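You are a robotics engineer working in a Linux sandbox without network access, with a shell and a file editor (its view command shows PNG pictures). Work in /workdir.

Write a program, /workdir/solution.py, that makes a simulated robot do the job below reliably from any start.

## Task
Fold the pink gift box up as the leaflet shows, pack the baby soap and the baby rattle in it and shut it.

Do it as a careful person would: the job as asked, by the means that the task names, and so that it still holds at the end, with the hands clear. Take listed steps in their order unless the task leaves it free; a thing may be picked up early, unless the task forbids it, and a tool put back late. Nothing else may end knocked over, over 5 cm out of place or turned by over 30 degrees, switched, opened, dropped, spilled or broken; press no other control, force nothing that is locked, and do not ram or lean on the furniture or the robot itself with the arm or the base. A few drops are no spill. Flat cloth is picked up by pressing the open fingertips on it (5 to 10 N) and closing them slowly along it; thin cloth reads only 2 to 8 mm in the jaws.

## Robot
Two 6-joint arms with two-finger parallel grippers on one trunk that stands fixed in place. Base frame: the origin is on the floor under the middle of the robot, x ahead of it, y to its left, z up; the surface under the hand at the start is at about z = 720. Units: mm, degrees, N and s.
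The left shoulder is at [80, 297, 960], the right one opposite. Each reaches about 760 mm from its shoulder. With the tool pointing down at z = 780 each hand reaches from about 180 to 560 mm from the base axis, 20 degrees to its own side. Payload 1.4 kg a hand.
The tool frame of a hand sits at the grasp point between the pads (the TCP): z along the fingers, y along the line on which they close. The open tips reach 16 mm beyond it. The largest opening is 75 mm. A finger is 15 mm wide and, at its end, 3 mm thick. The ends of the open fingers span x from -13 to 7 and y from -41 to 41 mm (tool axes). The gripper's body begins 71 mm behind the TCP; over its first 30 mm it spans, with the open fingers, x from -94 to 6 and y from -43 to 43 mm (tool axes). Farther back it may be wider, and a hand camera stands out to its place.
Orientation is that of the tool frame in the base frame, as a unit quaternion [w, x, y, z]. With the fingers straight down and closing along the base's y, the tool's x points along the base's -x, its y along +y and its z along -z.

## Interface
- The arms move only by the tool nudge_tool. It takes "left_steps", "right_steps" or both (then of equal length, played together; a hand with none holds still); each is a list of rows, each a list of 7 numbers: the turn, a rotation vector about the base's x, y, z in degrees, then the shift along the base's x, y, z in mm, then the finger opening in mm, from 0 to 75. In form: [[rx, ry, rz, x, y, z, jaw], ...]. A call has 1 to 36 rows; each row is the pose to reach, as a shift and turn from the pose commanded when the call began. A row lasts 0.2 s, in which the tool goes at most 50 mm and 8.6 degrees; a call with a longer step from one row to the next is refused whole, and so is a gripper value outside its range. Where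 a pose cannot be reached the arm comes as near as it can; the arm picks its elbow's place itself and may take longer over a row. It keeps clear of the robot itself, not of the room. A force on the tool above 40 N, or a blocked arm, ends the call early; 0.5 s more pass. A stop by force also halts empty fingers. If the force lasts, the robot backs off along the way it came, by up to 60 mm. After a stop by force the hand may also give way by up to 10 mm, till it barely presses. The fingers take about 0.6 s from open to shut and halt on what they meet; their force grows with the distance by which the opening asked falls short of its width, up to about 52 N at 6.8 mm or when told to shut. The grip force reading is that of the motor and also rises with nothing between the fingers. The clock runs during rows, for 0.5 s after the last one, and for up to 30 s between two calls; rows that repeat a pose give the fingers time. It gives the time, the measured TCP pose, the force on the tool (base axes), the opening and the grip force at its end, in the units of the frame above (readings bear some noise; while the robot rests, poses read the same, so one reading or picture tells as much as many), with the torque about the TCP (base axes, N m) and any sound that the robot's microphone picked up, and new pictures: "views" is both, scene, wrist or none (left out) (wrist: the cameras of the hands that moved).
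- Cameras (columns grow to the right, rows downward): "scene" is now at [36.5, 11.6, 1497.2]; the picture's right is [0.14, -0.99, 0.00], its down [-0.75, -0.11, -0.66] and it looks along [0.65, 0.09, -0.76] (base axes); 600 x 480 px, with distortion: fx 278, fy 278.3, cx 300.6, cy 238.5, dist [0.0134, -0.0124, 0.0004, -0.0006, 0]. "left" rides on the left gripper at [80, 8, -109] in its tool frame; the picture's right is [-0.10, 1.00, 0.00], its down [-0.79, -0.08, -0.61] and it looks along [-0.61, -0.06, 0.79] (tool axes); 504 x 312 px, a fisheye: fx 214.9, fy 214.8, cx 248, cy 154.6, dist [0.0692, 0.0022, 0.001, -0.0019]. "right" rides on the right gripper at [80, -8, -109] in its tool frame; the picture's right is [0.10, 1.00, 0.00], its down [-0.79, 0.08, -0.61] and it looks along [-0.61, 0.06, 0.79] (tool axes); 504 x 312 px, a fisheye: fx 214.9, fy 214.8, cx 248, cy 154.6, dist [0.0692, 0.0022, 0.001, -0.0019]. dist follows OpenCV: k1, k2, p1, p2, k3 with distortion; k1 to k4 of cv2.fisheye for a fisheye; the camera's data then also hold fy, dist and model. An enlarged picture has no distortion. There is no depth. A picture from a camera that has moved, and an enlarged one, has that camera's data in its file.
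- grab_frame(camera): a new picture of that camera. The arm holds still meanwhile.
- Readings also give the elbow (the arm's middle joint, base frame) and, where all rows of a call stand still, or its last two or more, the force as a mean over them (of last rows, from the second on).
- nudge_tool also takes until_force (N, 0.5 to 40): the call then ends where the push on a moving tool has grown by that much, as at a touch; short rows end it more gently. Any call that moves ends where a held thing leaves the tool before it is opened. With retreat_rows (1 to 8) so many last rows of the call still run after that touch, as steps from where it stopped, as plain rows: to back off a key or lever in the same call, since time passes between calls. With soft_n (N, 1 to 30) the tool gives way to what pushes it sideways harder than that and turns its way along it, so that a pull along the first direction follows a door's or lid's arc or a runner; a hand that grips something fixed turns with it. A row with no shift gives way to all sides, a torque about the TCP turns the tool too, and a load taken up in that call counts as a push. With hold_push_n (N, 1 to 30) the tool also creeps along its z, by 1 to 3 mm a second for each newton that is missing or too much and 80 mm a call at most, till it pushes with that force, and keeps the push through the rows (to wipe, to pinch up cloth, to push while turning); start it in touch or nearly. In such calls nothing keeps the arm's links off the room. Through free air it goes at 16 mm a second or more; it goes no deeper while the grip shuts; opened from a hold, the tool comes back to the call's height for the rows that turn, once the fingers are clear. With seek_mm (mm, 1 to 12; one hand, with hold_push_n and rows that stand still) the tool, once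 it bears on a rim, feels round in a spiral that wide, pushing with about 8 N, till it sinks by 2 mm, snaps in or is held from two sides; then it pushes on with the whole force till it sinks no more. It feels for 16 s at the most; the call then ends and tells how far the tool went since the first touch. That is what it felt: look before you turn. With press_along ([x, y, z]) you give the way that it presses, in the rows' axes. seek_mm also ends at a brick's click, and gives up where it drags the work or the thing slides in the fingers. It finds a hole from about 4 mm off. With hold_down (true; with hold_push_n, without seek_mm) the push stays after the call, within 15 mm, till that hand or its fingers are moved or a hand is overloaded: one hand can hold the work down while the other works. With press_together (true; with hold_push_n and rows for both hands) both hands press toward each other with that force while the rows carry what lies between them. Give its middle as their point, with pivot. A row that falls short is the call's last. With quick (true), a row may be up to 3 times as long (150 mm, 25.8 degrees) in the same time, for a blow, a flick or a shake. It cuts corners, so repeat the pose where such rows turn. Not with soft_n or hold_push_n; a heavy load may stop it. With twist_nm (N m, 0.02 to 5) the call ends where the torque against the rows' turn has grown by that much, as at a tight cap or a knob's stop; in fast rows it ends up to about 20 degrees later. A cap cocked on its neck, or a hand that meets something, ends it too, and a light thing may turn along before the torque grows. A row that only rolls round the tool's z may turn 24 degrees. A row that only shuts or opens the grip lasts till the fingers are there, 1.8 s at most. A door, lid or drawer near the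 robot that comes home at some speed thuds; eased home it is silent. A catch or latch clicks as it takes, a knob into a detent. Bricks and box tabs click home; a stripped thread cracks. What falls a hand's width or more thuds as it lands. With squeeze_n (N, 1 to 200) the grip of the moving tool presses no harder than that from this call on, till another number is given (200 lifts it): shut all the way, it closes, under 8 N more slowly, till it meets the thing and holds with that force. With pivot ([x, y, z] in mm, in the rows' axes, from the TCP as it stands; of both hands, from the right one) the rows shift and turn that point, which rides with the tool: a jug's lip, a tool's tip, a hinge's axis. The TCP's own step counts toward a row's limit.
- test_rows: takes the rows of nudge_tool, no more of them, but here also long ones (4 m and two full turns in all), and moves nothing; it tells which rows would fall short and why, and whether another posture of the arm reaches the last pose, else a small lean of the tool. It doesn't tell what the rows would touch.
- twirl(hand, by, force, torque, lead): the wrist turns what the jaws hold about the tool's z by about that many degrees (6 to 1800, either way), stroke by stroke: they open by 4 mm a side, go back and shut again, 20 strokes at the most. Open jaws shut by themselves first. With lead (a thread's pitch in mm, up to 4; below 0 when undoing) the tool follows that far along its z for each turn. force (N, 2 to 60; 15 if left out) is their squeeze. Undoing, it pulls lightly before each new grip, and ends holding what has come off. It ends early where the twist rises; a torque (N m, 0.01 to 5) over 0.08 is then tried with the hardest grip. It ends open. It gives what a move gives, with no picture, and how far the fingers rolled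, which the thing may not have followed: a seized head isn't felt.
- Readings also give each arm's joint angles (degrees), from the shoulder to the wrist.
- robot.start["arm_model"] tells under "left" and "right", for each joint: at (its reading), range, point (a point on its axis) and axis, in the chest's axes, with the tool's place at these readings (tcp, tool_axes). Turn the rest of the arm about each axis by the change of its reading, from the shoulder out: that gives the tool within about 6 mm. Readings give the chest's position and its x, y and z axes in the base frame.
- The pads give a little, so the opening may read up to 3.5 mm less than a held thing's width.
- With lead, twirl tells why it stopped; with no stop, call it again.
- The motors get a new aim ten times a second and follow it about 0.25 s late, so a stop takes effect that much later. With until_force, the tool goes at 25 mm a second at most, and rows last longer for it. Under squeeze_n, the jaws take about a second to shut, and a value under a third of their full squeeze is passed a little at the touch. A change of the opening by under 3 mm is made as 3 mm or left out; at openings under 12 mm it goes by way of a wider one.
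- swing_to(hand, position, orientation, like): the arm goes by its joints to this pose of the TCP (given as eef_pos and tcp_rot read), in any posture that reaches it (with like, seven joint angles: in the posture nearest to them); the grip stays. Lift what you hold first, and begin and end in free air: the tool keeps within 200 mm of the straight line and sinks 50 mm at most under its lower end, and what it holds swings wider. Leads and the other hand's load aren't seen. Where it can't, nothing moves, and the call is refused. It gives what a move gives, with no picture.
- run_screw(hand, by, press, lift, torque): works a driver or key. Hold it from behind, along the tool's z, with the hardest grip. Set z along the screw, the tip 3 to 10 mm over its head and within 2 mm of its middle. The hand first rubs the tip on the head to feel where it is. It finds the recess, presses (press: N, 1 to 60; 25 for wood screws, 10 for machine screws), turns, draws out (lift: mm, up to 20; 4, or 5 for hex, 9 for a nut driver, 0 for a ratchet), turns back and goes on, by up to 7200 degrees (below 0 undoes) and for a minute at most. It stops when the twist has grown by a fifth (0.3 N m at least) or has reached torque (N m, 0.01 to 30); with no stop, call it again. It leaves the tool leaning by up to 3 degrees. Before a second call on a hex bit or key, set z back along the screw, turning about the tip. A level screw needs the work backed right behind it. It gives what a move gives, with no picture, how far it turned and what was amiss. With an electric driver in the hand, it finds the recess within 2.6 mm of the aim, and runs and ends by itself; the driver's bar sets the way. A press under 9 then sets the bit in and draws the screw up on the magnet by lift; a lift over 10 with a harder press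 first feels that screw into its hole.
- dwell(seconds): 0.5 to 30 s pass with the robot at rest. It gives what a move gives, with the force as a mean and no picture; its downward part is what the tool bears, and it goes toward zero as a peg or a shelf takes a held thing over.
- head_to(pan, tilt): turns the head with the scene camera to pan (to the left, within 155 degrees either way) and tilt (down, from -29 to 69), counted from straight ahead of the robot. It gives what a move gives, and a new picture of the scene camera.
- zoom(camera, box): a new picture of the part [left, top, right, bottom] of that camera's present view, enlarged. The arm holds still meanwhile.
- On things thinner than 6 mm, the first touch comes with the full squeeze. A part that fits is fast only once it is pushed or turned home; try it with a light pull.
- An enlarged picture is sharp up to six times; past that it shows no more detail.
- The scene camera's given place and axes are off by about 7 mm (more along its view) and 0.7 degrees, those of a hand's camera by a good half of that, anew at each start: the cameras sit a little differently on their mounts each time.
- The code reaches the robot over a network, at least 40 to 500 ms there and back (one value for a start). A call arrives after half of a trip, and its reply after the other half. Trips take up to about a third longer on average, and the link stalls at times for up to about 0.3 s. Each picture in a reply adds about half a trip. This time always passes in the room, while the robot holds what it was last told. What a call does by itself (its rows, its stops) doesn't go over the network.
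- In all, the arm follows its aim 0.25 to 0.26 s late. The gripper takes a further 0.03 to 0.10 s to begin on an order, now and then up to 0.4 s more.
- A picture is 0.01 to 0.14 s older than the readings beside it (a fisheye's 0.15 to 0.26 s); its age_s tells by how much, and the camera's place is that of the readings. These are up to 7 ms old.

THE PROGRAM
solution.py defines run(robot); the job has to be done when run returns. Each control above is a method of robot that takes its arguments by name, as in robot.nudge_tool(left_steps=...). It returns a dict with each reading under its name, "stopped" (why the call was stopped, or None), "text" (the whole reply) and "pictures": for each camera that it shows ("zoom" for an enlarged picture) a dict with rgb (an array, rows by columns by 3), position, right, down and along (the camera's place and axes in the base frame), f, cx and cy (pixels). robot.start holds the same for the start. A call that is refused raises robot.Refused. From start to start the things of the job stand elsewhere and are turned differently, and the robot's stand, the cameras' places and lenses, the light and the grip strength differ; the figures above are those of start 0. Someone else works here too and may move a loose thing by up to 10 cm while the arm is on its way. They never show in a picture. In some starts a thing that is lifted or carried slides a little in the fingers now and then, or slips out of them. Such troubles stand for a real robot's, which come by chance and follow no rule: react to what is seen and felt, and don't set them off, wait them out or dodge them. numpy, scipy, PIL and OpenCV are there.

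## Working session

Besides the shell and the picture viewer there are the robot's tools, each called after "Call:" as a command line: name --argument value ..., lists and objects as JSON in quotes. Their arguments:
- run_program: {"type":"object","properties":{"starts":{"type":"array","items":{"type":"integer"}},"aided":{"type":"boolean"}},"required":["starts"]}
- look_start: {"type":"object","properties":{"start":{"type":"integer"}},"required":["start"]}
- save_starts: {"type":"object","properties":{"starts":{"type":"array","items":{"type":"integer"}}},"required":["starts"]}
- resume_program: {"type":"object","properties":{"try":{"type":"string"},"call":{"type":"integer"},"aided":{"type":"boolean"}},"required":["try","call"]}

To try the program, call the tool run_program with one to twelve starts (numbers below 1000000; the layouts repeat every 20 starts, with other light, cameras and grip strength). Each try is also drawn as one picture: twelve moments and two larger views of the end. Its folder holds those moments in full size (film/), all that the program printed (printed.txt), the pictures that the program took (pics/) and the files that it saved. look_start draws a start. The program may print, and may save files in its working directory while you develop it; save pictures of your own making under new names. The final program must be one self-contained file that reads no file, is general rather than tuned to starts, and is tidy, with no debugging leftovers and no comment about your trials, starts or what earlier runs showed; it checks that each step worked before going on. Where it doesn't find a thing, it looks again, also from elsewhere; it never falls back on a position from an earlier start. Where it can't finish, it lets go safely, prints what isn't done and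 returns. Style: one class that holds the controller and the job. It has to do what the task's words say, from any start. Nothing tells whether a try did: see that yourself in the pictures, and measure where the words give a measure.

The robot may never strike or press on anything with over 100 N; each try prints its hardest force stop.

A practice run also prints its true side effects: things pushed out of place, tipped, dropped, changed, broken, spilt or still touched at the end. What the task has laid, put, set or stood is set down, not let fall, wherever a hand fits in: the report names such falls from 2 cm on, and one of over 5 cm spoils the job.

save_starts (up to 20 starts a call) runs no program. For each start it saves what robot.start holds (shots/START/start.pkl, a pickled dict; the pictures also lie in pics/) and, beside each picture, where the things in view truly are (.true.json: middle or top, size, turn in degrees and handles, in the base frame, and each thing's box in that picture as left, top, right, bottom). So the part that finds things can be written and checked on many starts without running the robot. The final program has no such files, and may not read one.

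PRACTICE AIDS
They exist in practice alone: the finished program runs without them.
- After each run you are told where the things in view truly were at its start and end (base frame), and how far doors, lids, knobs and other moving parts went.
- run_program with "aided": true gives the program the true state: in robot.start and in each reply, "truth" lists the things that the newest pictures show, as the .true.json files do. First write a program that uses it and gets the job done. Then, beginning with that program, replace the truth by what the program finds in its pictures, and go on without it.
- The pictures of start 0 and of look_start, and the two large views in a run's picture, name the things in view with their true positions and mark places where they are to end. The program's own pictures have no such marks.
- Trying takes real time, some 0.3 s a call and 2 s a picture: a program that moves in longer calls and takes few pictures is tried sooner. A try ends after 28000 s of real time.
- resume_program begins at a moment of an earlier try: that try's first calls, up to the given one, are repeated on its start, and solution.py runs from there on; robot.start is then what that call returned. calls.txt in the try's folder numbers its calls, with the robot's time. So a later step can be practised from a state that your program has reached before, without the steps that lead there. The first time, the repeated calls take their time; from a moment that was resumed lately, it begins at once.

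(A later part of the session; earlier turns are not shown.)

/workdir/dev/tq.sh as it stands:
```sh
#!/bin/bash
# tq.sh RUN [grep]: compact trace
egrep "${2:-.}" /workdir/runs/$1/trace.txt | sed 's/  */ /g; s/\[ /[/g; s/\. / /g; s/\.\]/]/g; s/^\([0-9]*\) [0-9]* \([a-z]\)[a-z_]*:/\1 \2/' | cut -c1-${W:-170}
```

Call:
resume_program --try "050_start17" --call 532 --aided true

```text
start 17: the program ran to its end; ended at 989 s after 28 calls; force stops 0; side effects: gift box front is still touched; gift box inner is still touched; picture: runs/052_start17/film.png
truly, at the start (base frame, mm): pink gift box middle [393.0, 119.0, 721.0], turned 165.0 degrees; baby soap middle [528.0, 335.0, 729.0], turned -124.0 degrees; pink gift box inside top [393.0, 117.0, 723.0], turned 165.0 degrees; baby rattle middle [525.0, -255.0, 729.0], turned -16.0 degrees; pink gift box right front ear middle [309.0, 238.0, 721.0], turned to -0.0 degrees (shut 90.0, open 0.0); pink gift box inner wall middle [434.0, 266.0, 721.0], turned to -0.0 degrees (shut 90.0, open 0.0); pink gift box wall top middle [426.0, 237.0, 721.0], turned to -0.0 degrees (shut 90.0, open 0.0); pink gift box front wall middle [418.0, 209.0, 721.0], turned to -0.0 degrees (shut 90.0, open 0.0); pink gift box right side middle [284.0, 148.0, 721.0], turned to -0.0 degrees (shut 90.0, open 0.0); pink gift box left front ear middle [527.0, 178.0, 721.0], turned to -0.0 degrees (shut 90.0, open 0.0); pink gift box right back ear middle [260.0, 59.0, 721.0], turned to 0.0 degrees (shut 90.0, open 0.0); pink gift box left side middle [503.0, 89.0, 721.0], turned to -0.0 degrees (shut 90.0, open 0.0); pink gift box back wall middle [369.0, 29.0, 721.0], turned to -0.0 degrees (shut 90.0, open 0.0);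 cabinet top panel middle [334.0, -715.0, 740.0], turned -94.0 degrees; pink gift box lid flap middle [324.0, -137.0, 721.0], turned to 0.0 degrees (shut 90.0, open 0.0); pink gift box left back ear middle [478.0, 0.0, 721.0], turned to 0.0 degrees (shut 90.0, open 0.0)
truly, at the end (base frame, mm): pink gift box middle [371.0, 38.0, 722.0], turned 179.0 degrees; baby soap middle [400.0, 392.0, 729.0], turned -90.0 degrees; pink gift box inside top [371.0, 36.0, 723.0], turned 179.0 degrees; baby rattle middle [398.0, -391.0, 729.0], turned -93.0 degrees; pink gift box inner wall middle [371.0, 98.0, 752.0], turned to 120.9 degrees (shut 90.0, open 0.0); pink gift box front wall middle [371.0, 104.0, 748.0], turned to 90.5 degrees (shut 90.0, open 0.0); pink gift box wall top middle [371.0, 101.0, 776.0], turned to 58.5 degrees (shut 90.0, open 0.0); pink gift box right front ear middle [313.0, 102.0, 749.0], turned to 90.0 degrees (shut 90.0, open 0.0); pink gift box left front ear middle [429.0, 100.0, 749.0], turned to 90.0 degrees (shut 90.0, open 0.0); pink gift box right side middle [283.0, 39.0, 748.0], turned to 87.9 degrees (shut 90.0, open 0.0); pink gift box left side middle [458.0, 37.0, 748.0], turned to 87.9 degrees (shut 90.0, open 0.0); pink gift box right back ear middle [312.0, -26.0, 750.0], turned to 88.1 degrees (shut 90.0, open 0.0); pink gift box left back ear middle [428.0, -29.0, 750.0], turned to 84.7 degrees (shut 90.0, open 0.0); pink gift box back wall middle [370.0, -56.0, 722.0], turned to -0.4 degrees (shut 90.0, open 0.0); pink gift box lid middle [369.0, -144.0, 722.0], turned to -0.0 degrees (shut 90.0, open 0.0); pink gift box right lid wing middle [267.0, -146.0, 722.0], turned to 0.1 degrees (shut 90.0, open 0.0)
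truly, parts that move: pink gift box right front ear turns from 90 (shut) to 0 (open) degrees: -0 at the start, -0 to 90.6 on the way, 90 at the end; pink gift box inner wall turns from 90 (shut) to 0 (open) degrees: -0 at the start, -0 to 126.6 on the way, 120.9 at the end; pink gift box wall top turns from 90 (shut) to 0 (open) degrees: -0 at the start, -0 to 58.5 on the way, 58.5 at the end; pink gift box front wall turns from 90 (shut) to 0 (open) degrees: -0 at the start, -0 to 90.6 on the way, 90.5 at the end; pink gift box right side turns from 90 (shut) to 0 (open) degrees: -0 at the start, -0 to 87.9 on the way, 87.9 at the end; pink gift box left front ear turns from 90 (shut) to 0 (open) degrees: -0 at the start, -0 to 90.8 on the way, 90 at the end; pink gift box right back ear turns from 90 (shut) to 0 (open) degrees: 0 at the start, 0 to 88.1 on the way, 88.1 at the end; pink gift box left side turns from 90 (shut) to 0 (open) degrees: -0 at the start, -0 to 87.9 on the way, 87.9 at the end
NOTE 549 968.0 stopped in row 2 (left hand): the held thing left the tool; the commanded pose is now the  ['stopped in row 2 (left hand): the held thing left the tool; the commanded pose is now the measured one']
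NOTE 560 988.5  ['left hand out of reach, approached as far as the arm can: row 3 (row 3: the arm would meet the other arm; short by 14.0 mm and 3.0 degrees)', 'right hand out of reach, approached as far as the arm can: row 3 (row 3: the arm would meet the other arm; short by 24.0 mm and 4.0 degrees)']
FAIL 560 RuntimeError('a hand fell short of its way') ['job:1713', 'press_tabs:1156', 'together:1149', 'wrapped:1680', 'play:558']
```

```bash
cd /workdir; dev/tq.sh $(ls runs | tail -1) | tail -n +9
```

```text
544 p1106 l [2 -117 58][2 -84 90] j44 g0 F[0 1 2] [371 36 -179] eFR=83.1 inner=59.7 top=8.6 front=44.1 eFL=87.8 
545 r1121 l [-25 -140 60][-24 -86 114] j75 g0 F[4 1 1] [371 36 -179] 
546 r1124 l [-19 -66 39][-19 -13 93] j75 g0 F[0 -6 -4] [371 36 -179] eFR=90.4 front=90.5 sR=84.9 eFL=90.3 
547 r1126 l [-19 -65 39][-19 -25 61] j45 g1 F[3 -6 5] [372 36 -179] inner=80 top=12.4 eFL=90.8 
548 r1128 l [-19 -66 32][-19 -35 32] j30 g3 F[4 -5 8] [372 36 -179] inner=119.4 top=19.1 
550 r1129 l [-19 -66 26][-19 -36 26] j29 g2 F[0 0 8] [372 36 -179] inner=125.8 top=19.9 sR=86.1 eFL=90 
551 r1130 l [-19 -67 25][-19 -43 25] j23 g11 F[-2 -1 9] [372 36 -179] eFR=89.9 inner=126.6 top=27.1 
552 r1131 l [-19 -67 25][-19 -43 25] j23 g9 F[-4 1 -1] [372 36 -179] top=28.2 sR=86.6 
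553 r1132 l [-20 -66 25][-20 -57 25] j8 g41 F[-2 0 -2] [372 36 -179] inner=122.5 top=56.7 sR=87.5 
554 r1133 l [-20 -67 25][-20 -57 25] j8 g41 F[-4 3 6] [372 36 -179] inner=121.7 top=57.6 
556 p1152 r [-2 73 97][3 74 97] j4 g0 F[0 0 -2] [372 36 -179] inner=121.1 top=58.3 back=-0.5 
557 p1153 r [49 31 100][50 35 97] j4 g0 F[-4 -1 -2] [372 36 -179] 
558 p1154 r [28 -44 22][29 -40 18] j4 g0 F[2 3 2] [372 36 -179] 
559 p1155 r [22 -57 15][23 -53 11] j4 g0 F[2 5 2] [371 37 -179] 
560 p1156 l [-20 -64 25][-20 -55 25] j8 g41 F[-2 -7 4] r [20 -62 18][21 -59 15] j3 g0 F[4 11 0] [371 38 180] 
```

```bash
cd /workdir; wc -l src/*.py; cat src/00_head.py src/10_motion.py
```

```text
  429 src/00_head.py
  194 src/10_motion.py
  241 src/20_sight.py
  358 src/30_fold.py
  150 src/40_pack.py
   89 src/45_shut.py
  168 src/50_job.py
 1629 total
"""Fold the pink gift box, pack the baby soap and the baby rattle in it, and shut it.

Units are mm, degrees and N. The box frame lies on the table under the middle of the box's base:
y points to the lid, x to the side called right, z up. A panel's angle is 0 flat and 90 folded up.
The arms are soft, so each pose comes with the force the hand is to exert there, and the joints are
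told to lead by just what that force takes.
"""
from contextlib import suppress
from functools import cache
from itertools import product
from types import SimpleNamespace

import cv2
import numpy as np
from scipy.optimize import least_squares
from scipy.spatial import ConvexHull
from scipy.spatial.transform import Rotation

TABLE = 720.0
UP = np.array([0.0, 0.0, 1.0])
ZERO = np.zeros(3)
TIP = np.array([0.0, 0.0, 16.0])
DOWN = np.diag([-1.0, 1.0, -1.0])
OPEN = 75.0
TIP_GAP = 1.2
SPAN = OPEN + TIP_GAP
FINGERTIPS = np.array([[5.5, -39.5, 15.6], [5.5, 39.5, 15.6]])

# The arms, from the shoulder to the wrist.
JOINTS = [0, 1, 3, 4, 5, 6]
STIFFNESS = np.array([76, 76, 76, 9.2, 9.2, 9.2])       # N m / rad
GEAR_GIVE = np.array([0.04, 0.04, 0.04, 0.53, 0.53, 0.53])  # degrees / N m, hidden from the readings
BACKLASH = np.array([0.15, 0.09, 0.01, 0.08, 0.05, 0.05])  # degrees, hidden likewise
FRICTION = np.array([0.27, 1.22, 0.85, 0.65, 0.67, 0.58])  # degrees by which a moving joint trails
MOST_LEAD = np.array([9, 9, 9, 23.5, 23.5, 23.5])       # beyond this an arm counts as blocked
SAG = np.array([0, 1.8, 1.8, 3.1, 3.8, 0]) / 1000       # degrees / mm of the hand's lever arm
LEAN = np.array([0, -0.8, 0])                           # degrees by which a shoulder usually leans
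TRUNK = 185.0                                           # nothing of a hand fits nearer than this

# Poses from which each hand looks at the flat blank: x, y to its own side, height, yaw, roll, pitch.
SURVEY = [(330, 110, 190, -20, 0, 0), (400, 150, 100, 0, 40, 0), (360, 130, 110, 10, 58, 10),
          (390, 80, 110, -55, 20, 10), (340, 110, 120, -95, -25, 0), (370, 100, 100, -80, 25, 0),
          (440, 120, 90, -125, 0, 10), (330, 40, 90, -45, -15, 15), (340, 30, 100, 50, 15, 20),
          (420, 60, 130, 15, -10, 25), (350, 190, 90, -30, 0, 0)]

# Where both hands can do all the folds: the x, y and turn of the box frame.
WORKPLACE = np.array([375.0, 40.0, 180.0])

# Panels that one hand folds while it pins down their neighbour with one finger:
# a point on the crease, the way out from it, the panel's length, and which finger pins.
FOLDS = {'inner': ((0, -123.2), (0, -1), 54.5, -1), 'flap': ((0, 242.6), (0, 1), 43.6, 1),
         'right side': ((86.5, -45), (1, 0), 53.3, 1), 'left side': ((-86.5, -45), (-1, 0), 53.3, -1),
         'right wing': ((82, 195), (1, 0), 45.3, -1), 'left wing': ((-82, 195), (-1, 0), 45.3, 1)}

# The angles at which the three strips of the front wall may be once a hand has been at them.
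ROLLED = {'front': (0, 92), 'top': (0, 96), 'inner': (0, 112)}

# The blank.
CARD = 3.0
PINK = 33.0

# The things to pack. Each has a round mark on its top, and its frame lies under the mark's middle.
# rim: the height of its outline; grips: how far along y, how turned and how wide; seats: x, y and turn in the box.
THINGS_TOP = 18.5
SOAP = dict(name='baby soap', mark=12.5, tint=lambda r, g, b: np.maximum(np.minimum(r, g) - b, g / 6),
            outline=[(25, -55.5), (25, 20.5)], rim=18.5, squeeze=7,
            grips=[(-17.5, 0, 50), (-17.5, 180, 50)], seats=[(-35, 17.5, 0), (-35, -17.5, 180)])
RATTLE = dict(name='baby rattle', mark=17, tint=lambda r, g, b: np.minimum(r - g, 0),
              outline=[(7, -80), (7, -25), (18, -18), (26, 0), (18, 18)], rim=9, squeeze=14,
              grips=[(-48, 0, 14), (-48, 180, 14)] + [(0, yaw, 52) for yaw in (0, 180, 35, -35, 145, -145)],
              seats=[(40, -21, 200), (40, 29, -20)])


def sind(angle):
    return np.sin(np.radians(angle))


def cosd(angle):
    return np.cos(np.radians(angle))


def norm(vector):
    return float(np.linalg.norm(vector))


def unit(vector):
    return np.asarray(vector, float) / norm(vector)


def capped(vector, most):
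    return vector / max(1, norm(vector) / most)


def wrap(angle, period=360):
    return (angle + period / 2) % period - period / 2


def turn(x=0.0, y=0.0, z=0.0):
    """The rotation matrix of a rotation vector."""
    return cv2.Rodrigues(np.radians([float(x), float(y), float(z)]))[0]


def turn_of(matrix):
    return np.degrees(Rotation.from_matrix(matrix).as_rotvec())


def squared_up(columns):
    left, _, right = np.linalg.svd(np.array(columns, float).T)
    return left @ right


def tool_axes(closing, pointing=-UP):
    closing, pointing = unit(closing), unit(pointing)
    return np.column_stack([np.cross(closing, pointing), closing, pointing])


def way(p, R, jaw, force=ZERO, at=TIP):
    """A pose of the tool, its opening, and the force it exerts at the tool point `at`."""
    return SimpleNamespace(p=np.array(p, float), R=R, jaw=jaw,
                           force=np.array(force, float), at=np.array(at, float))


def vary(old, shift=ZERO, **changes):
    return way(**{**vars(old), 'p': old.p + shift, **changes})


def moved(pose, shift, yaw):
    R = turn(z=yaw)
    return vary(pose, p=R @ pose.p + shift, R=R @ pose.R, force=R @ pose.force)


def pitched(pose, angle):
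    """The pose tipped about the line through the fingertips."""
    R = pose.R @ turn(y=angle)
    return vary(pose, (pose.R - R) @ TIP, R=R)


def pressing(spot, force, R=tool_axes([0, -1, 0]), jaw=4):
    """The fingertips bearing down on a spot of the flat card."""
    return way(np.r_[spot, CARD] - R @ TIP, R, jaw, -UP * force)


def straddle(name, inset, roll, width, lift=0.0, squeeze=0.0, pin=0.0, press=0.0):
    """One fingertip `inset` inside a crease, the other `width` farther out and raised by `roll`.

    `pin` and `press` are the forces with which the inner and the outer one bear down.
    """
    crease, outward, _, finger = FOLDS[name]
    outward = np.array([*outward, 0])
    across = outward * cosd(roll) + UP * sind(roll)
    inner = np.r_[crease, CARD + 3 * max(0, sind(roll)) + lift] - outward * inset
    R = tool_axes(-finger * across, across * across[2] - UP)
    at = TIP + [0, finger * width / 2 * (pin - press) / max(pin + press, 1e-6), 0]
    return way(inner + across * width / 2 - R @ TIP, R, width - TIP_GAP - squeeze, -UP * (pin + press), at)


def width_to_edge(name, inset, roll, angle):
    """The width at which the outer finger of a straddle meets the edge of a panel at this angle."""
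    return inset * cosd(roll) + FOLDS[name][2] * cosd(angle - roll) + CARD / 2 * (sind(angle - roll) - sind(roll))


def profile(tip, lean, width, force=(0, 0), squeeze=0.0, at=1, end=1):
    """A hand at the box's front (end 1) or back (-1) that leans outward, its lower fingertip at `tip`.

    `tip` and `force` are given as (inward, up). The force acts at the lower tip (at 1) or the upper (-1).
    """
    across = np.array([0, end * cosd(lean), sind(lean)])
    R = tool_axes(-end * across, [0, end * sind(lean), -cosd(lean)])
    return way([0, end * tip[0], tip[1]] + across * width / 2 - R @ TIP, R, width - TIP_GAP - squeeze,
               [0, end * force[0], force[1]], TIP + [0, end * at * width / 2, 0])


def astride_front(height, width, squeeze=0.0):
    return profile((-63.3 - width / 2, height), 0, width, squeeze=squeeze)


def heading(angle):
    return np.array([cosd(angle), sind(angle)])


def along_panels(*panels):
    """Follow panels, each as (angle, length), out from the front or back crease of the base.

    Gives the point reached, the direction of the last panel and its inward normal, as (inward, up).
    """
    point, total = np.array([-66.7, CARD / 2]), 0
    for angle, length in panels:
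        total += angle
        point = point + length * heading(180 - total)
    return point, heading(180 - total), heading(90 - total)


def hull(pose):
    """Points that enclose the fingers, body, camera and wrist of a hand."""
    side = pose.jaw / 2
    half = [(6, side + 3, 16), (-6, side + 3, 16), (6, side + 7, -12), (-33, side + 5, -17),
            (6, side + 21, -45), (-55, side + 12, -40), (-95, 20, -52), (6, 45, -71), (-95, 45, -71),
            (100, 22, -104), (100, 22, -132), (-74, 30, -160)]
    return pose.p + np.array(half + [(x, -y, z) for x, y, z in half]) @ pose.R.T


def clearance(pose, points):
    """How near the points come to the hand or to its camera."""
    outer = hull(pose)
    on_camera = (outer - pose.p) @ pose.R[:, 0] > 50
    faces = ConvexHull(outer[~on_camera]).equations
    return min((points @ faces[:, :3].T + faces[:, 3]).max(1).min(initial=np.inf),
               np.linalg.norm(points - pose.p - pose.R @ [85, 0, -118], axis=1).min(initial=np.inf) - 24)


def forward(hand, q):
    """The tool's pose, and a point on and the direction of each joint's axis."""
    R, shift, points, axes = np.eye(3), ZERO, [], []
    for point, axis, angle in zip(hand.points, hand.axes, q - hand.home):
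        points.append(R @ point + shift)
        axes.append(R @ axis)
        R = R @ turn(*axis * angle)
        shift = points[-1] - R @ point
    return R @ hand.tcp + shift, R @ hand.tool, np.array(points), np.array(axes)


def true_pose(hand, q, error=None):
    """Where the tool truly is at the readings q, by the joints' offsets and the shoulder's shift and lean."""
    offset, shift, lean = np.split(hand.error if error is None else error, [6, 9])
    p, R, points, axes = forward(hand, q)
    lever = (np.cross(p - R @ [44, 0, 90] - points, -UP) * axes).sum(1)
    p, R = forward(hand, q + offset + SAG * lever)[:2]
    lean = turn(*LEAN + lean)
    return lean @ (p - points[0]) + points[0] + shift, lean @ R


def inverse(hand, pose, q):
    """The readings, near q, at which the tool truly is at the pose; None if out of reach."""
    for _ in range(40):
        p, R = true_pose(hand, q)
        error = np.r_[pose.p - p, 200 * np.radians(turn_of(pose.R @ R.T))]
        if norm(error) < 0.1:
            break
        p, R, points, axes = forward(hand, q)
        J = np.r_[np.cross(axes, p - points).T, 200 * axes.T]
        step = np.degrees(np.linalg.solve(J.T @ J + 50 * np.eye(6), J.T @ error))
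        q = np.clip(q + step / max(1, abs(step).max() / 25), *hand.limits)
    return q if norm(error) < 1 else None


def mirrored(half):
    return half + [(-x, y) for x, y in half[::-1]]


def blank_panels():
    """Each panel's parent, a point on and the axis of its crease, its outline and its cut edges."""
    def panel(parent, pivot, axis, outline, cut):
        return SimpleNamespace(parent=parent, pivot=np.array([*pivot, CARD / 2]),
                               axis=np.array([*axis, 0.0]), outline=np.array(outline, float), cut=cut)

    def flipped(outline, sx, sy=1):
        return np.array(outline) * [sx, sy]

    side = [(86.5, -63.6), (139.8, -63.6), (139.8, 63.6), (86.5, 63.6)]
    ear = [(90, 63.4), (90, 122.4), (128, 122.4), (138, 103), (138, 63.4)]
    inner = [(83.3, -126.6), (80.6, -177.7), (65, -177.7), (63.5, -180.7), (31.5, -180.7), (30, -177.7)]
    wing = [(82.3, 125.7), (91.9, 127.4), (101.2, 133.3), (109.8, 143.3), (118.4, 156.5), (127.3, 174.5),
            (127.3, 217.4), (82.3, 235.2)]
    panels = {
        'base': panel(None, (0, 0), (0, 0), mirrored([(86.5, -66.7), (86.5, 66.7)]), []),
        'front': panel('base', (0, -66.7), (-1, 0),
                       mirrored([(86.6, -66.7), (88.2, -72), (88.2, -119.9)]), [1, 3]),
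        'top': panel('front', (0, -119.9), (-1, 0), mirrored([(83.6, -119.9), (83.3, -126.6)]), []),
        'inner': panel('top', (0, -126.6), (-1, 0), mirrored(inner), [0, 1, 3, 5, 7, 9, 10]),
        'back': panel('base', (0, 66.7), (1, 0), mirrored([(86.4, 66.7), (86.4, 119.8)]), [0, 2]),
        'lid': panel('back', (0, 119.8), (1, 0), mirrored([(82.3, 119.8), (82.3, 242.6)]), []),
        'flap': panel('lid', (0, 242.6), (1, 0), mirrored([(78, 242.6), (66.7, 286.2)]), [0, 1, 2]),
    }
    for hand, sx in (('right', 1), ('left', -1)):
        panels[f'{hand} side'] = panel('base', (86.5 * sx, 0), (0, -sx), flipped(side, sx), [1])
        panels[f'{hand} wing'] = panel('lid', (82 * sx, 0), (0, -sx), flipped(wing, sx), range(7))
        for end, sy in (('front', -1), ('back', 1)):
            panels[f'{hand} {end} ear'] = panel(f'{hand} side', (0, 63.4 * sy), (sy, 0),
                                                flipped(ear, sx, sy), range(4))
    return panels


def rim(outline):
    """Points along an outline: the number of the edge, place, direction and outward direction."""
    starts, ends, found = outline, np.roll(outline, -1, 0), []
    sense = np.sign(np.sum(starts[:, 0] * ends[:, 1] - starts[:, 1] * ends[:, 0]))
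    for edge, (start, end) in enumerate(zip(starts, ends)):
        along, count = unit(end - start), max(1, int(norm(end - start) / 4))
        found += [[edge, *(start + (end - start) * (k + 0.5) / count), *along, *(sense * along[::-1] * [1, -1])]
                  for k in range(count)]
    return np.array(found)


def blank_edges():
    """Points along the panels' edges: panel number, place, direction, outward direction, cut or crease.

    An ear's lower edge is left out, since it looks just like the edge of the wall beside it.
    """
    return np.array([[number, *(row[1:3] - 0.4 * row[5:]), *row[3:], row[0] in panel.cut]
                     for number, (name, panel) in enumerate(PANELS.items()) for row in rim(panel.outline)
                     if row[0] or 'ear' not in name])


def blank_masks():
    """Each panel drawn into a picture of the flat blank, one pixel a millimetre."""
    masks = np.zeros((len(PANELS), 600, 600), np.uint8)
    for mask, panel in zip(masks, PANELS.values()):
        cv2.fillPoly(mask, [np.round(panel.outline + 300).astype(np.int32)], 1)
    return masks.astype(bool)


def lineage(name):
    return [name] + lineage(PANELS[name].parent) if name else []


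PANELS = blank_panels()
EDGES = blank_edges()
MASKS = blank_masks()
MOVES = np.array([[crease in lineage(name) for crease in PANELS] for name in PANELS])


def panel_frames(place, angles):
    """For each panel R and t that take a point of the flat blank to R @ point + t in the base frame."""
    frames = {None: (turn(z=place[2]), np.array([*place[:2], TABLE]))}
    for name, panel in PANELS.items():
        R, t = frames[panel.parent]
        fold = turn(*panel.axis * angles[name])
        frames[name] = R @ fold, R @ (panel.pivot - fold @ panel.pivot) + t
    return tuple(np.array([frames[name][k] for name in PANELS]) for k in (0, 1))


def corners(frames):
    return [panel.outline @ R[:, :2].T + R[:, 2] * CARD / 2 + t
            for panel, R, t in zip(PANELS.values(), *frames)]


def raised_card(frames):
    """Points all over those parts of the card that stand up from the table."""
    points = np.vstack([(np.argwhere(mask.T[::3, ::3]) * 3 - 300) @ R[:, :2].T + R[:, 2] * CARD / 2 + t
                        for mask, R, t in zip(MASKS, *frames)])
    return points[points[:, 2] > TABLE + 8]


def laid_at(points, place, height):
    """Points of a frame that lies on the table at this x, y and turn, in the base frame."""
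    return points @ turn(z=place[2])[:, :2].T + [*place[:2], TABLE + height]


def first_hit(frames, eye, points):
    """Where the rays from the eye meet the card first: 1 at the points, infinite if they miss."""
    origins = np.einsum('ni,nij->nj', eye - frames[1], frames[0])[:, None]
    rays = (points - eye) @ frames[0]
    far = (CARD * (origins[..., 2] > CARD / 2) - origins[..., 2]) / (rays[..., 2] + 1e-9)
    cell = np.clip(origins + far[..., None] * rays + 300.5, 0, 599).astype(int)
    hit = MASKS[np.arange(len(PANELS))[:, None], cell[..., 1], cell[..., 0]] & (far > 0)
    return np.where(hit, far, np.inf).min(0)


def project(camera, points):
    x, y, z = np.moveaxis((points - camera.p) @ camera.R, -1, 0)
    lens = camera.lens
    if lens.get('model') == 'fisheye':
        radius = np.hypot(x, y) + 1e-9
        angle = np.arctan2(radius, z)
        scale = angle * np.polyval([*lens['dist'][::-1], 1], angle ** 2) / radius
    else:
        k1, k2 = lens.get('dist', [0, 0])[:2]
        z = np.maximum(z, 1)
        scale = np.polyval([k2, k1, 1], np.minimum((x ** 2 + y ** 2) / z ** 2, 3)) / z
    return np.stack([lens['cx'] + lens['f'] * scale * x,
                     lens['cy'] + lens.get('fy', lens['f']) * scale * y], -1)


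def sample(image, pixels, outside=0):
    """The image's values at an array of rows of pixel places."""
    return cv2.remap(image, pixels.astype(np.float32), None, cv2.INTER_LINEAR, borderValue=outside)


def table_grid(x_range, y_range, step, height=0.0):
    x, y = np.meshgrid(np.arange(*x_range, step), np.arange(*y_range, step), indexing='ij')
    return np.stack([x, y, np.full(x.shape, TABLE + height)], -1)


def visible_edges(camera, frames, wanted=slice(None)):
    """Cut edges and outlines in view: their points, panel numbers, pixels and outward normals there."""
    edges = EDGES[wanted]
    number = edges[:, 0].astype(int)
    R, t = frames[0][number], frames[1][number]
    upper = np.einsum('ni,ni->n', camera.p - t, R[:, :, 2]) > CARD / 2
    points = np.einsum('nij,nj->ni', R, np.c_[edges[:, 1:3], CARD * upper]) + t
    along, out = (np.einsum('nij,nj->ni', R[:, :, :2], edges[:, k:k + 2]) for k in (3, 5))
    across = np.cross(along, points - camera.p)
    across *= (np.sign((across * out).sum(1)) / np.linalg.norm(across, axis=1))[:, None]
    pixels = project(camera, points)
    normals = (project(camera, points + along) - pixels)[:, ::-1] * [1, -1]
    normals /= np.linalg.norm(normals, axis=1)[:, None] + 1e-9
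    normals *= np.sign(((project(camera, points + across) - pixels) * normals).sum(1))[:, None]
    seen = first_hit(frames, camera.p, points) > 1 - 4 / np.linalg.norm(points - camera.p, axis=1)
    seen &= (edges[:, 7] > 0) | np.isinf(first_hit(frames, camera.p, points + 2 * across))
    seen &= sample(camera.clear, pixels[None])[0] > 0.99
    return points[seen], number[seen], pixels[seen], normals[seen]


def edge_support(camera, frames, wanted):
    """How many of the wanted edge points have pink inside and less of it outside, less those that don't."""
    _, _, pixels, normals = visible_edges(camera, frames, wanted)
    if not len(pixels):
        return 0.0
    pink = sample(camera.pink, pixels[:, None] + normals[:, None] * np.arange(-3, 3.1)[:, None])
    fall = (pink[:, :-3] - pink[:, 3:]).max(1)
    return float(np.sum(np.clip(fall / 20, 0, 1) * (pink.max(1) > 20) - 0.4))


def match_edges(camera, frames, reach):
    """Look across each edge, up to `reach` pixels, for the place where the pink ends."""
    points, number, pixels, normals = visible_edges(camera, frames)
    if not len(points):
        return points, number, pixels, normals, np.zeros(0, bool)
    steps = np.arange(-reach - 1.5, reach + 1.6, 0.5)
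    probes = pixels[:, None] + normals[:, None] * steps[:, None]
    pink = sample(camera.pink, probes)
    fall = (pink[:, :-4] - pink[:, 4:]) * (sample(camera.clear, probes)[:, 2:-2] > 0.99)
    steps = steps[2:-2]
    best = np.clip((fall * (1 - 0.5 * (steps / (reach + 1)) ** 2)).argmax(1), 1, len(steps) - 2)
    before, peak, after = (fall[np.arange(len(best)), best + k] for k in (-1, 0, 1))
    shift = steps[best] + np.clip((before - after) / np.minimum(before - 2 * peak + after, -1e-6), -2, 2) / 4
    return points, number, pixels + normals * shift[:, None], normals, (peak > 10) & (before * after > 0)


class GiftBoxJob:
    """The controller of both arms, what it knows of the table, and the steps of the job."""

    def __init__(self, robot):
        self.robot = robot
        self.reply = robot.start
        self.left, self.right = self.hands = self.new_hand('left', 1), self.new_hand('right', -1)
        self.head_turn, self.head_shift = np.eye(3), ZERO
        self.place = None
        self.angles = dict.fromkeys(PANELS, 0.0)
        self.unsure = {}
        self.things = [SimpleNamespace(**{**thing, 'outline': rim(np.array(mirrored(thing['outline']), float))},
                                       hand=hand, place=None) for thing, hand in zip((SOAP, RATTLE), self.hands)]
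        self.heard = ''

    # Moving the arms

    def new_hand(self, name, side):
        model, chest = self.robot.start['arm_model'][name], np.array([0, 0, 960.0])
        home, limits, points, axes = (np.array(model[key], float)[JOINTS]
                                      for key in ('at', 'range', 'point', 'axis'))
        hand = SimpleNamespace(
            name=name, side=side, home=home, limits=limits.T + [[1], [-1]], points=points + chest,
            axes=axes / np.linalg.norm(axes, axis=1)[:, None], tcp=model['tcp'] + chest,
            tool=squared_up(model['tool_axes']), error=np.zeros(12), lag=np.zeros(6),
            q=home, sent=home, aim=(home, OPEN), adrift=True, loaded=False, views=[], tips=[])
        p, R = forward(hand, home)[:2]
        picture = self.robot.start['pictures'][name]
        hand.mount = hand.given_mount = (
            R.T @ (picture['position'] - p),
            R.T @ squared_up([picture[key] for key in ('right', 'down', 'along')]))
        hand.way = way(*true_pose(hand, home), OPEN)
        return hand

    def readings(self, hand):
        return np.array(self.reply[hand.name + '_joint angles'])[JOINTS]

    def opening(self, hand):
        return self.reply[hand.name + '_opening']

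    def felt_joints(self, hand):
        """The readings, less what the gears give under load."""
        q = self.readings(hand)
        lead = hand.sent - q
        torque = np.radians(lead - np.clip(lead, -FRICTION, FRICTION)) * STIFFNESS
        return q - GEAR_GIVE * torque - BACKLASH * np.clip(lead / FRICTION, -1, 1)

    def felt_pose(self, hand):
        return true_pose(hand, self.felt_joints(hand))

    @staticmethod
    def joints_for(hand, pose, q):
        """The readings for a pose; at the end of a joint's range the hand tips about its fingertips."""
        for pitch in sorted(range(-21, 22, 3), key=abs):
            found = inverse(hand, pitched(pose, pitch), q)
            if found is not None:
                return found
        raise RuntimeError(f'the {hand.name} hand cannot reach {np.round(pose.p)}')

    def line(self, hand, poses, speed=6, turning=4):
        """Straight stretches through the poses, at so many mm and degrees a row."""
        q, start, path = hand.q, hand.way, []
        for end in poses:
            change = turn_of(end.R @ start.R.T)
            count = int(np.ceil(max(1, norm(end.p - start.p) / speed, norm(change) / turning,
                                    norm(end.force - start.force) / 4, abs(end.jaw - start.jaw) / 20)))
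            for k in np.arange(1, count + 1) / count:
                blend = {key: value + (vars(end)[key] - value) * k for key, value in vars(start).items()}
                pose = way(**{**blend, 'R': turn(*change * k) @ start.R})
                q = self.joints_for(hand, pose, q)
                path.append((q, pose))
            start = end
        return path

    @staticmethod
    def command(hand, q, pose):
        """What to tell the joints so that they get to q against their friction and exert the force."""
        p, R, points, axes = forward(hand, q)
        lead = np.degrees(np.cross(axes, p + R @ pose.at - points) @ pose.force / 1000 / STIFFNESS)
        hand.lag = np.clip(hand.lag + 12 * (q - hand.q), -FRICTION, FRICTION)
        hand.q, hand.way = q, pose
        hand.aim = q + hand.lag * (1 + BACKLASH / FRICTION) + lead / max(1, abs(lead / MOST_LEAD).max()), pose.jaw
        return hand.aim

    def short_rows(self, aims):
        """The aims, with more put between them wherever a row would be too long."""
        hands = [hand for hand in self.hands if hand.name in aims[0]]
        last, rows = {hand.name: hand.sent for hand in hands}, []
        for aim in aims:
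            count = 1
            for hand in hands:
                start, end = forward(hand, last[hand.name]), forward(hand, aim[hand.name][0])
                count = max(count, norm(end[0] - start[0]) / 45, norm(turn_of(end[1] @ start[1].T)) / 7.8)
            count = int(np.ceil(count))
            rows += [{name: (last[name] + (q - last[name]) * k / count, jaw)
                      for name, (q, jaw) in aim.items()} for k in range(1, count + 1)]
            last = {name: q for name, (q, _) in aim.items()}
        return rows

    def send(self, rows, options):
        steps = {}
        for hand in self.hands:
            if hand.name in rows[0]:
                p0, R0 = forward(hand, hand.sent)[:2]
                steps[hand.name + '_steps'] = listed = []
                for hand.sent, jaw in (row[hand.name] for row in rows):
                    p, R = forward(hand, hand.sent)[:2]
                    listed.append(np.r_[turn_of(R @ R0.T), p - p0, np.clip(jaw, 0, OPEN)].tolist())
        self.reply = self.robot.nudge_tool(**steps, **options)
        self.heard += str(self.reply.get('heard') or '')

    def play(self, *paths, **options):
        """Run paths, each given as (hand, path), side by side; go on after a harmless stop."""
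        aims = {hand.name: [self.command(hand, *step) for step in path] for hand, path in paths}
        todo = [{name: steps[min(k, len(steps) - 1)] for name, steps in aims.items()}
                for k in range(max(map(len, aims.values())))]
        stops = 0
        while todo:
            rows = self.short_rows(todo)
            self.send(rows[:36], options)
            todo, stopped = rows[36:], self.reply['stopped']
            if not stopped and 'out of reach' not in self.reply['text']:
                continue
            for hand in self.hands:
                hand.sent, hand.adrift = self.readings(hand), True
            stops += 1
            harmless = any(cause in (stopped or '') for cause in ('held thing', 'blocked'))
            if stops > 3 or not harmless or any(hand.loaded for hand in self.hands):
                raise RuntimeError(stopped or 'a hand fell short of its way')
            row = int(stopped.split('row ')[1].split()[0])
            if stops > 1 and row == len(rows) and 'blocked' in stopped:
                return
            todo = [{**{hand.name: hand.aim for hand in self.hands}, **aim} for aim in rows[row - 1:]]
        for hand, _ in paths:
            if not hand.way.force.any() and norm(self.shortfall(hand)) > 30:
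                hand.sent, hand.adrift = self.readings(hand), True

    def go(self, hand, poses, speed=6, turning=4, **options):
        self.play((hand, self.line(hand, poses, speed, turning)), **options)

    def set_jaw(self, hand, jaw, rows=2, **options):
        """Open or shut the fingers of a hand that stands still."""
        self.go(hand, [vary(hand.way, jaw=jaw)] * rows, **options)

    def placed(self, pose, place=None):
        """A pose of the box frame, or of another frame on the table, in the base frame."""
        x, y, yaw = self.place if place is None else place
        return moved(pose, (x, y, TABLE), yaw)

    def work(self, hand, poses, speed=6, turning=4, **options):
        """Go through poses of the box frame."""
        self.go(hand, [self.placed(pose) for pose in poses], speed, turning, **options)

    def fingertip(self, hand, finger):
        """Where the tip of the finger on the tool's plus or minus y side is in the box frame."""
        p, R = self.felt_pose(hand)
        tip = p + R @ (TIP + [0, finger * (self.opening(hand) + TIP_GAP) / 2, 0])
        return (tip - [*self.place[:2], TABLE]) @ turn(z=self.place[2])

    def shortfall(self, hand):
        """How far the fingertips have stayed behind where they are to be."""
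        p, R = self.felt_pose(hand)
        return hand.way.p - p + (hand.way.R - R) @ TIP

    @staticmethod
    def can_reach(hand, poses, obstacles):
        return all(hull(pose)[:, 0].min() > TRUNK and inverse(hand, pose, hand.home) is not None
                   and clearance(pose, obstacles) > 3 for pose in poses)

    def wait(self, seconds):
        self.reply = self.robot.dwell(seconds=seconds)
        self.heard += str(self.reply.get('heard') or '')

    def swing(self, hand, pose):
        """Go by the joints through free air; after a stop, first pin down the commanded pose anew."""
        if hand.adrift:
            p, R = forward(hand, hand.sent)[:2]
            self.reply = self.robot.swing_to(
                hand=hand.name, position=p.tolist(), like=np.insert(hand.sent, 2, 0).tolist(),
                orientation=np.roll(Rotation.from_matrix(R).as_quat(), 1).tolist())
            hand.adrift = False
        q = self.joints_for(hand, pose, hand.home)
        count = int(np.ceil(max(1, abs(q - hand.q).max() / 5)))
        floor, path = min(hull(end)[:, 2].min() for end in (hand.way, pose)), []
        for step in np.linspace(hand.q, q, count + 1)[1:]:
            between = way(*true_pose(hand, step), pose.jaw)
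            sunk = floor - hull(between)[:, 2].min()
            raised = inverse(hand, vary(between, UP * sunk), step) if sunk > 1 else None
            path.append((step if raised is None else raised, pose))
        self.play((hand, path))

    def park(self, hand):
        self.swing(hand, way([290, 420 * hand.side, 940], DOWN, OPEN))
```

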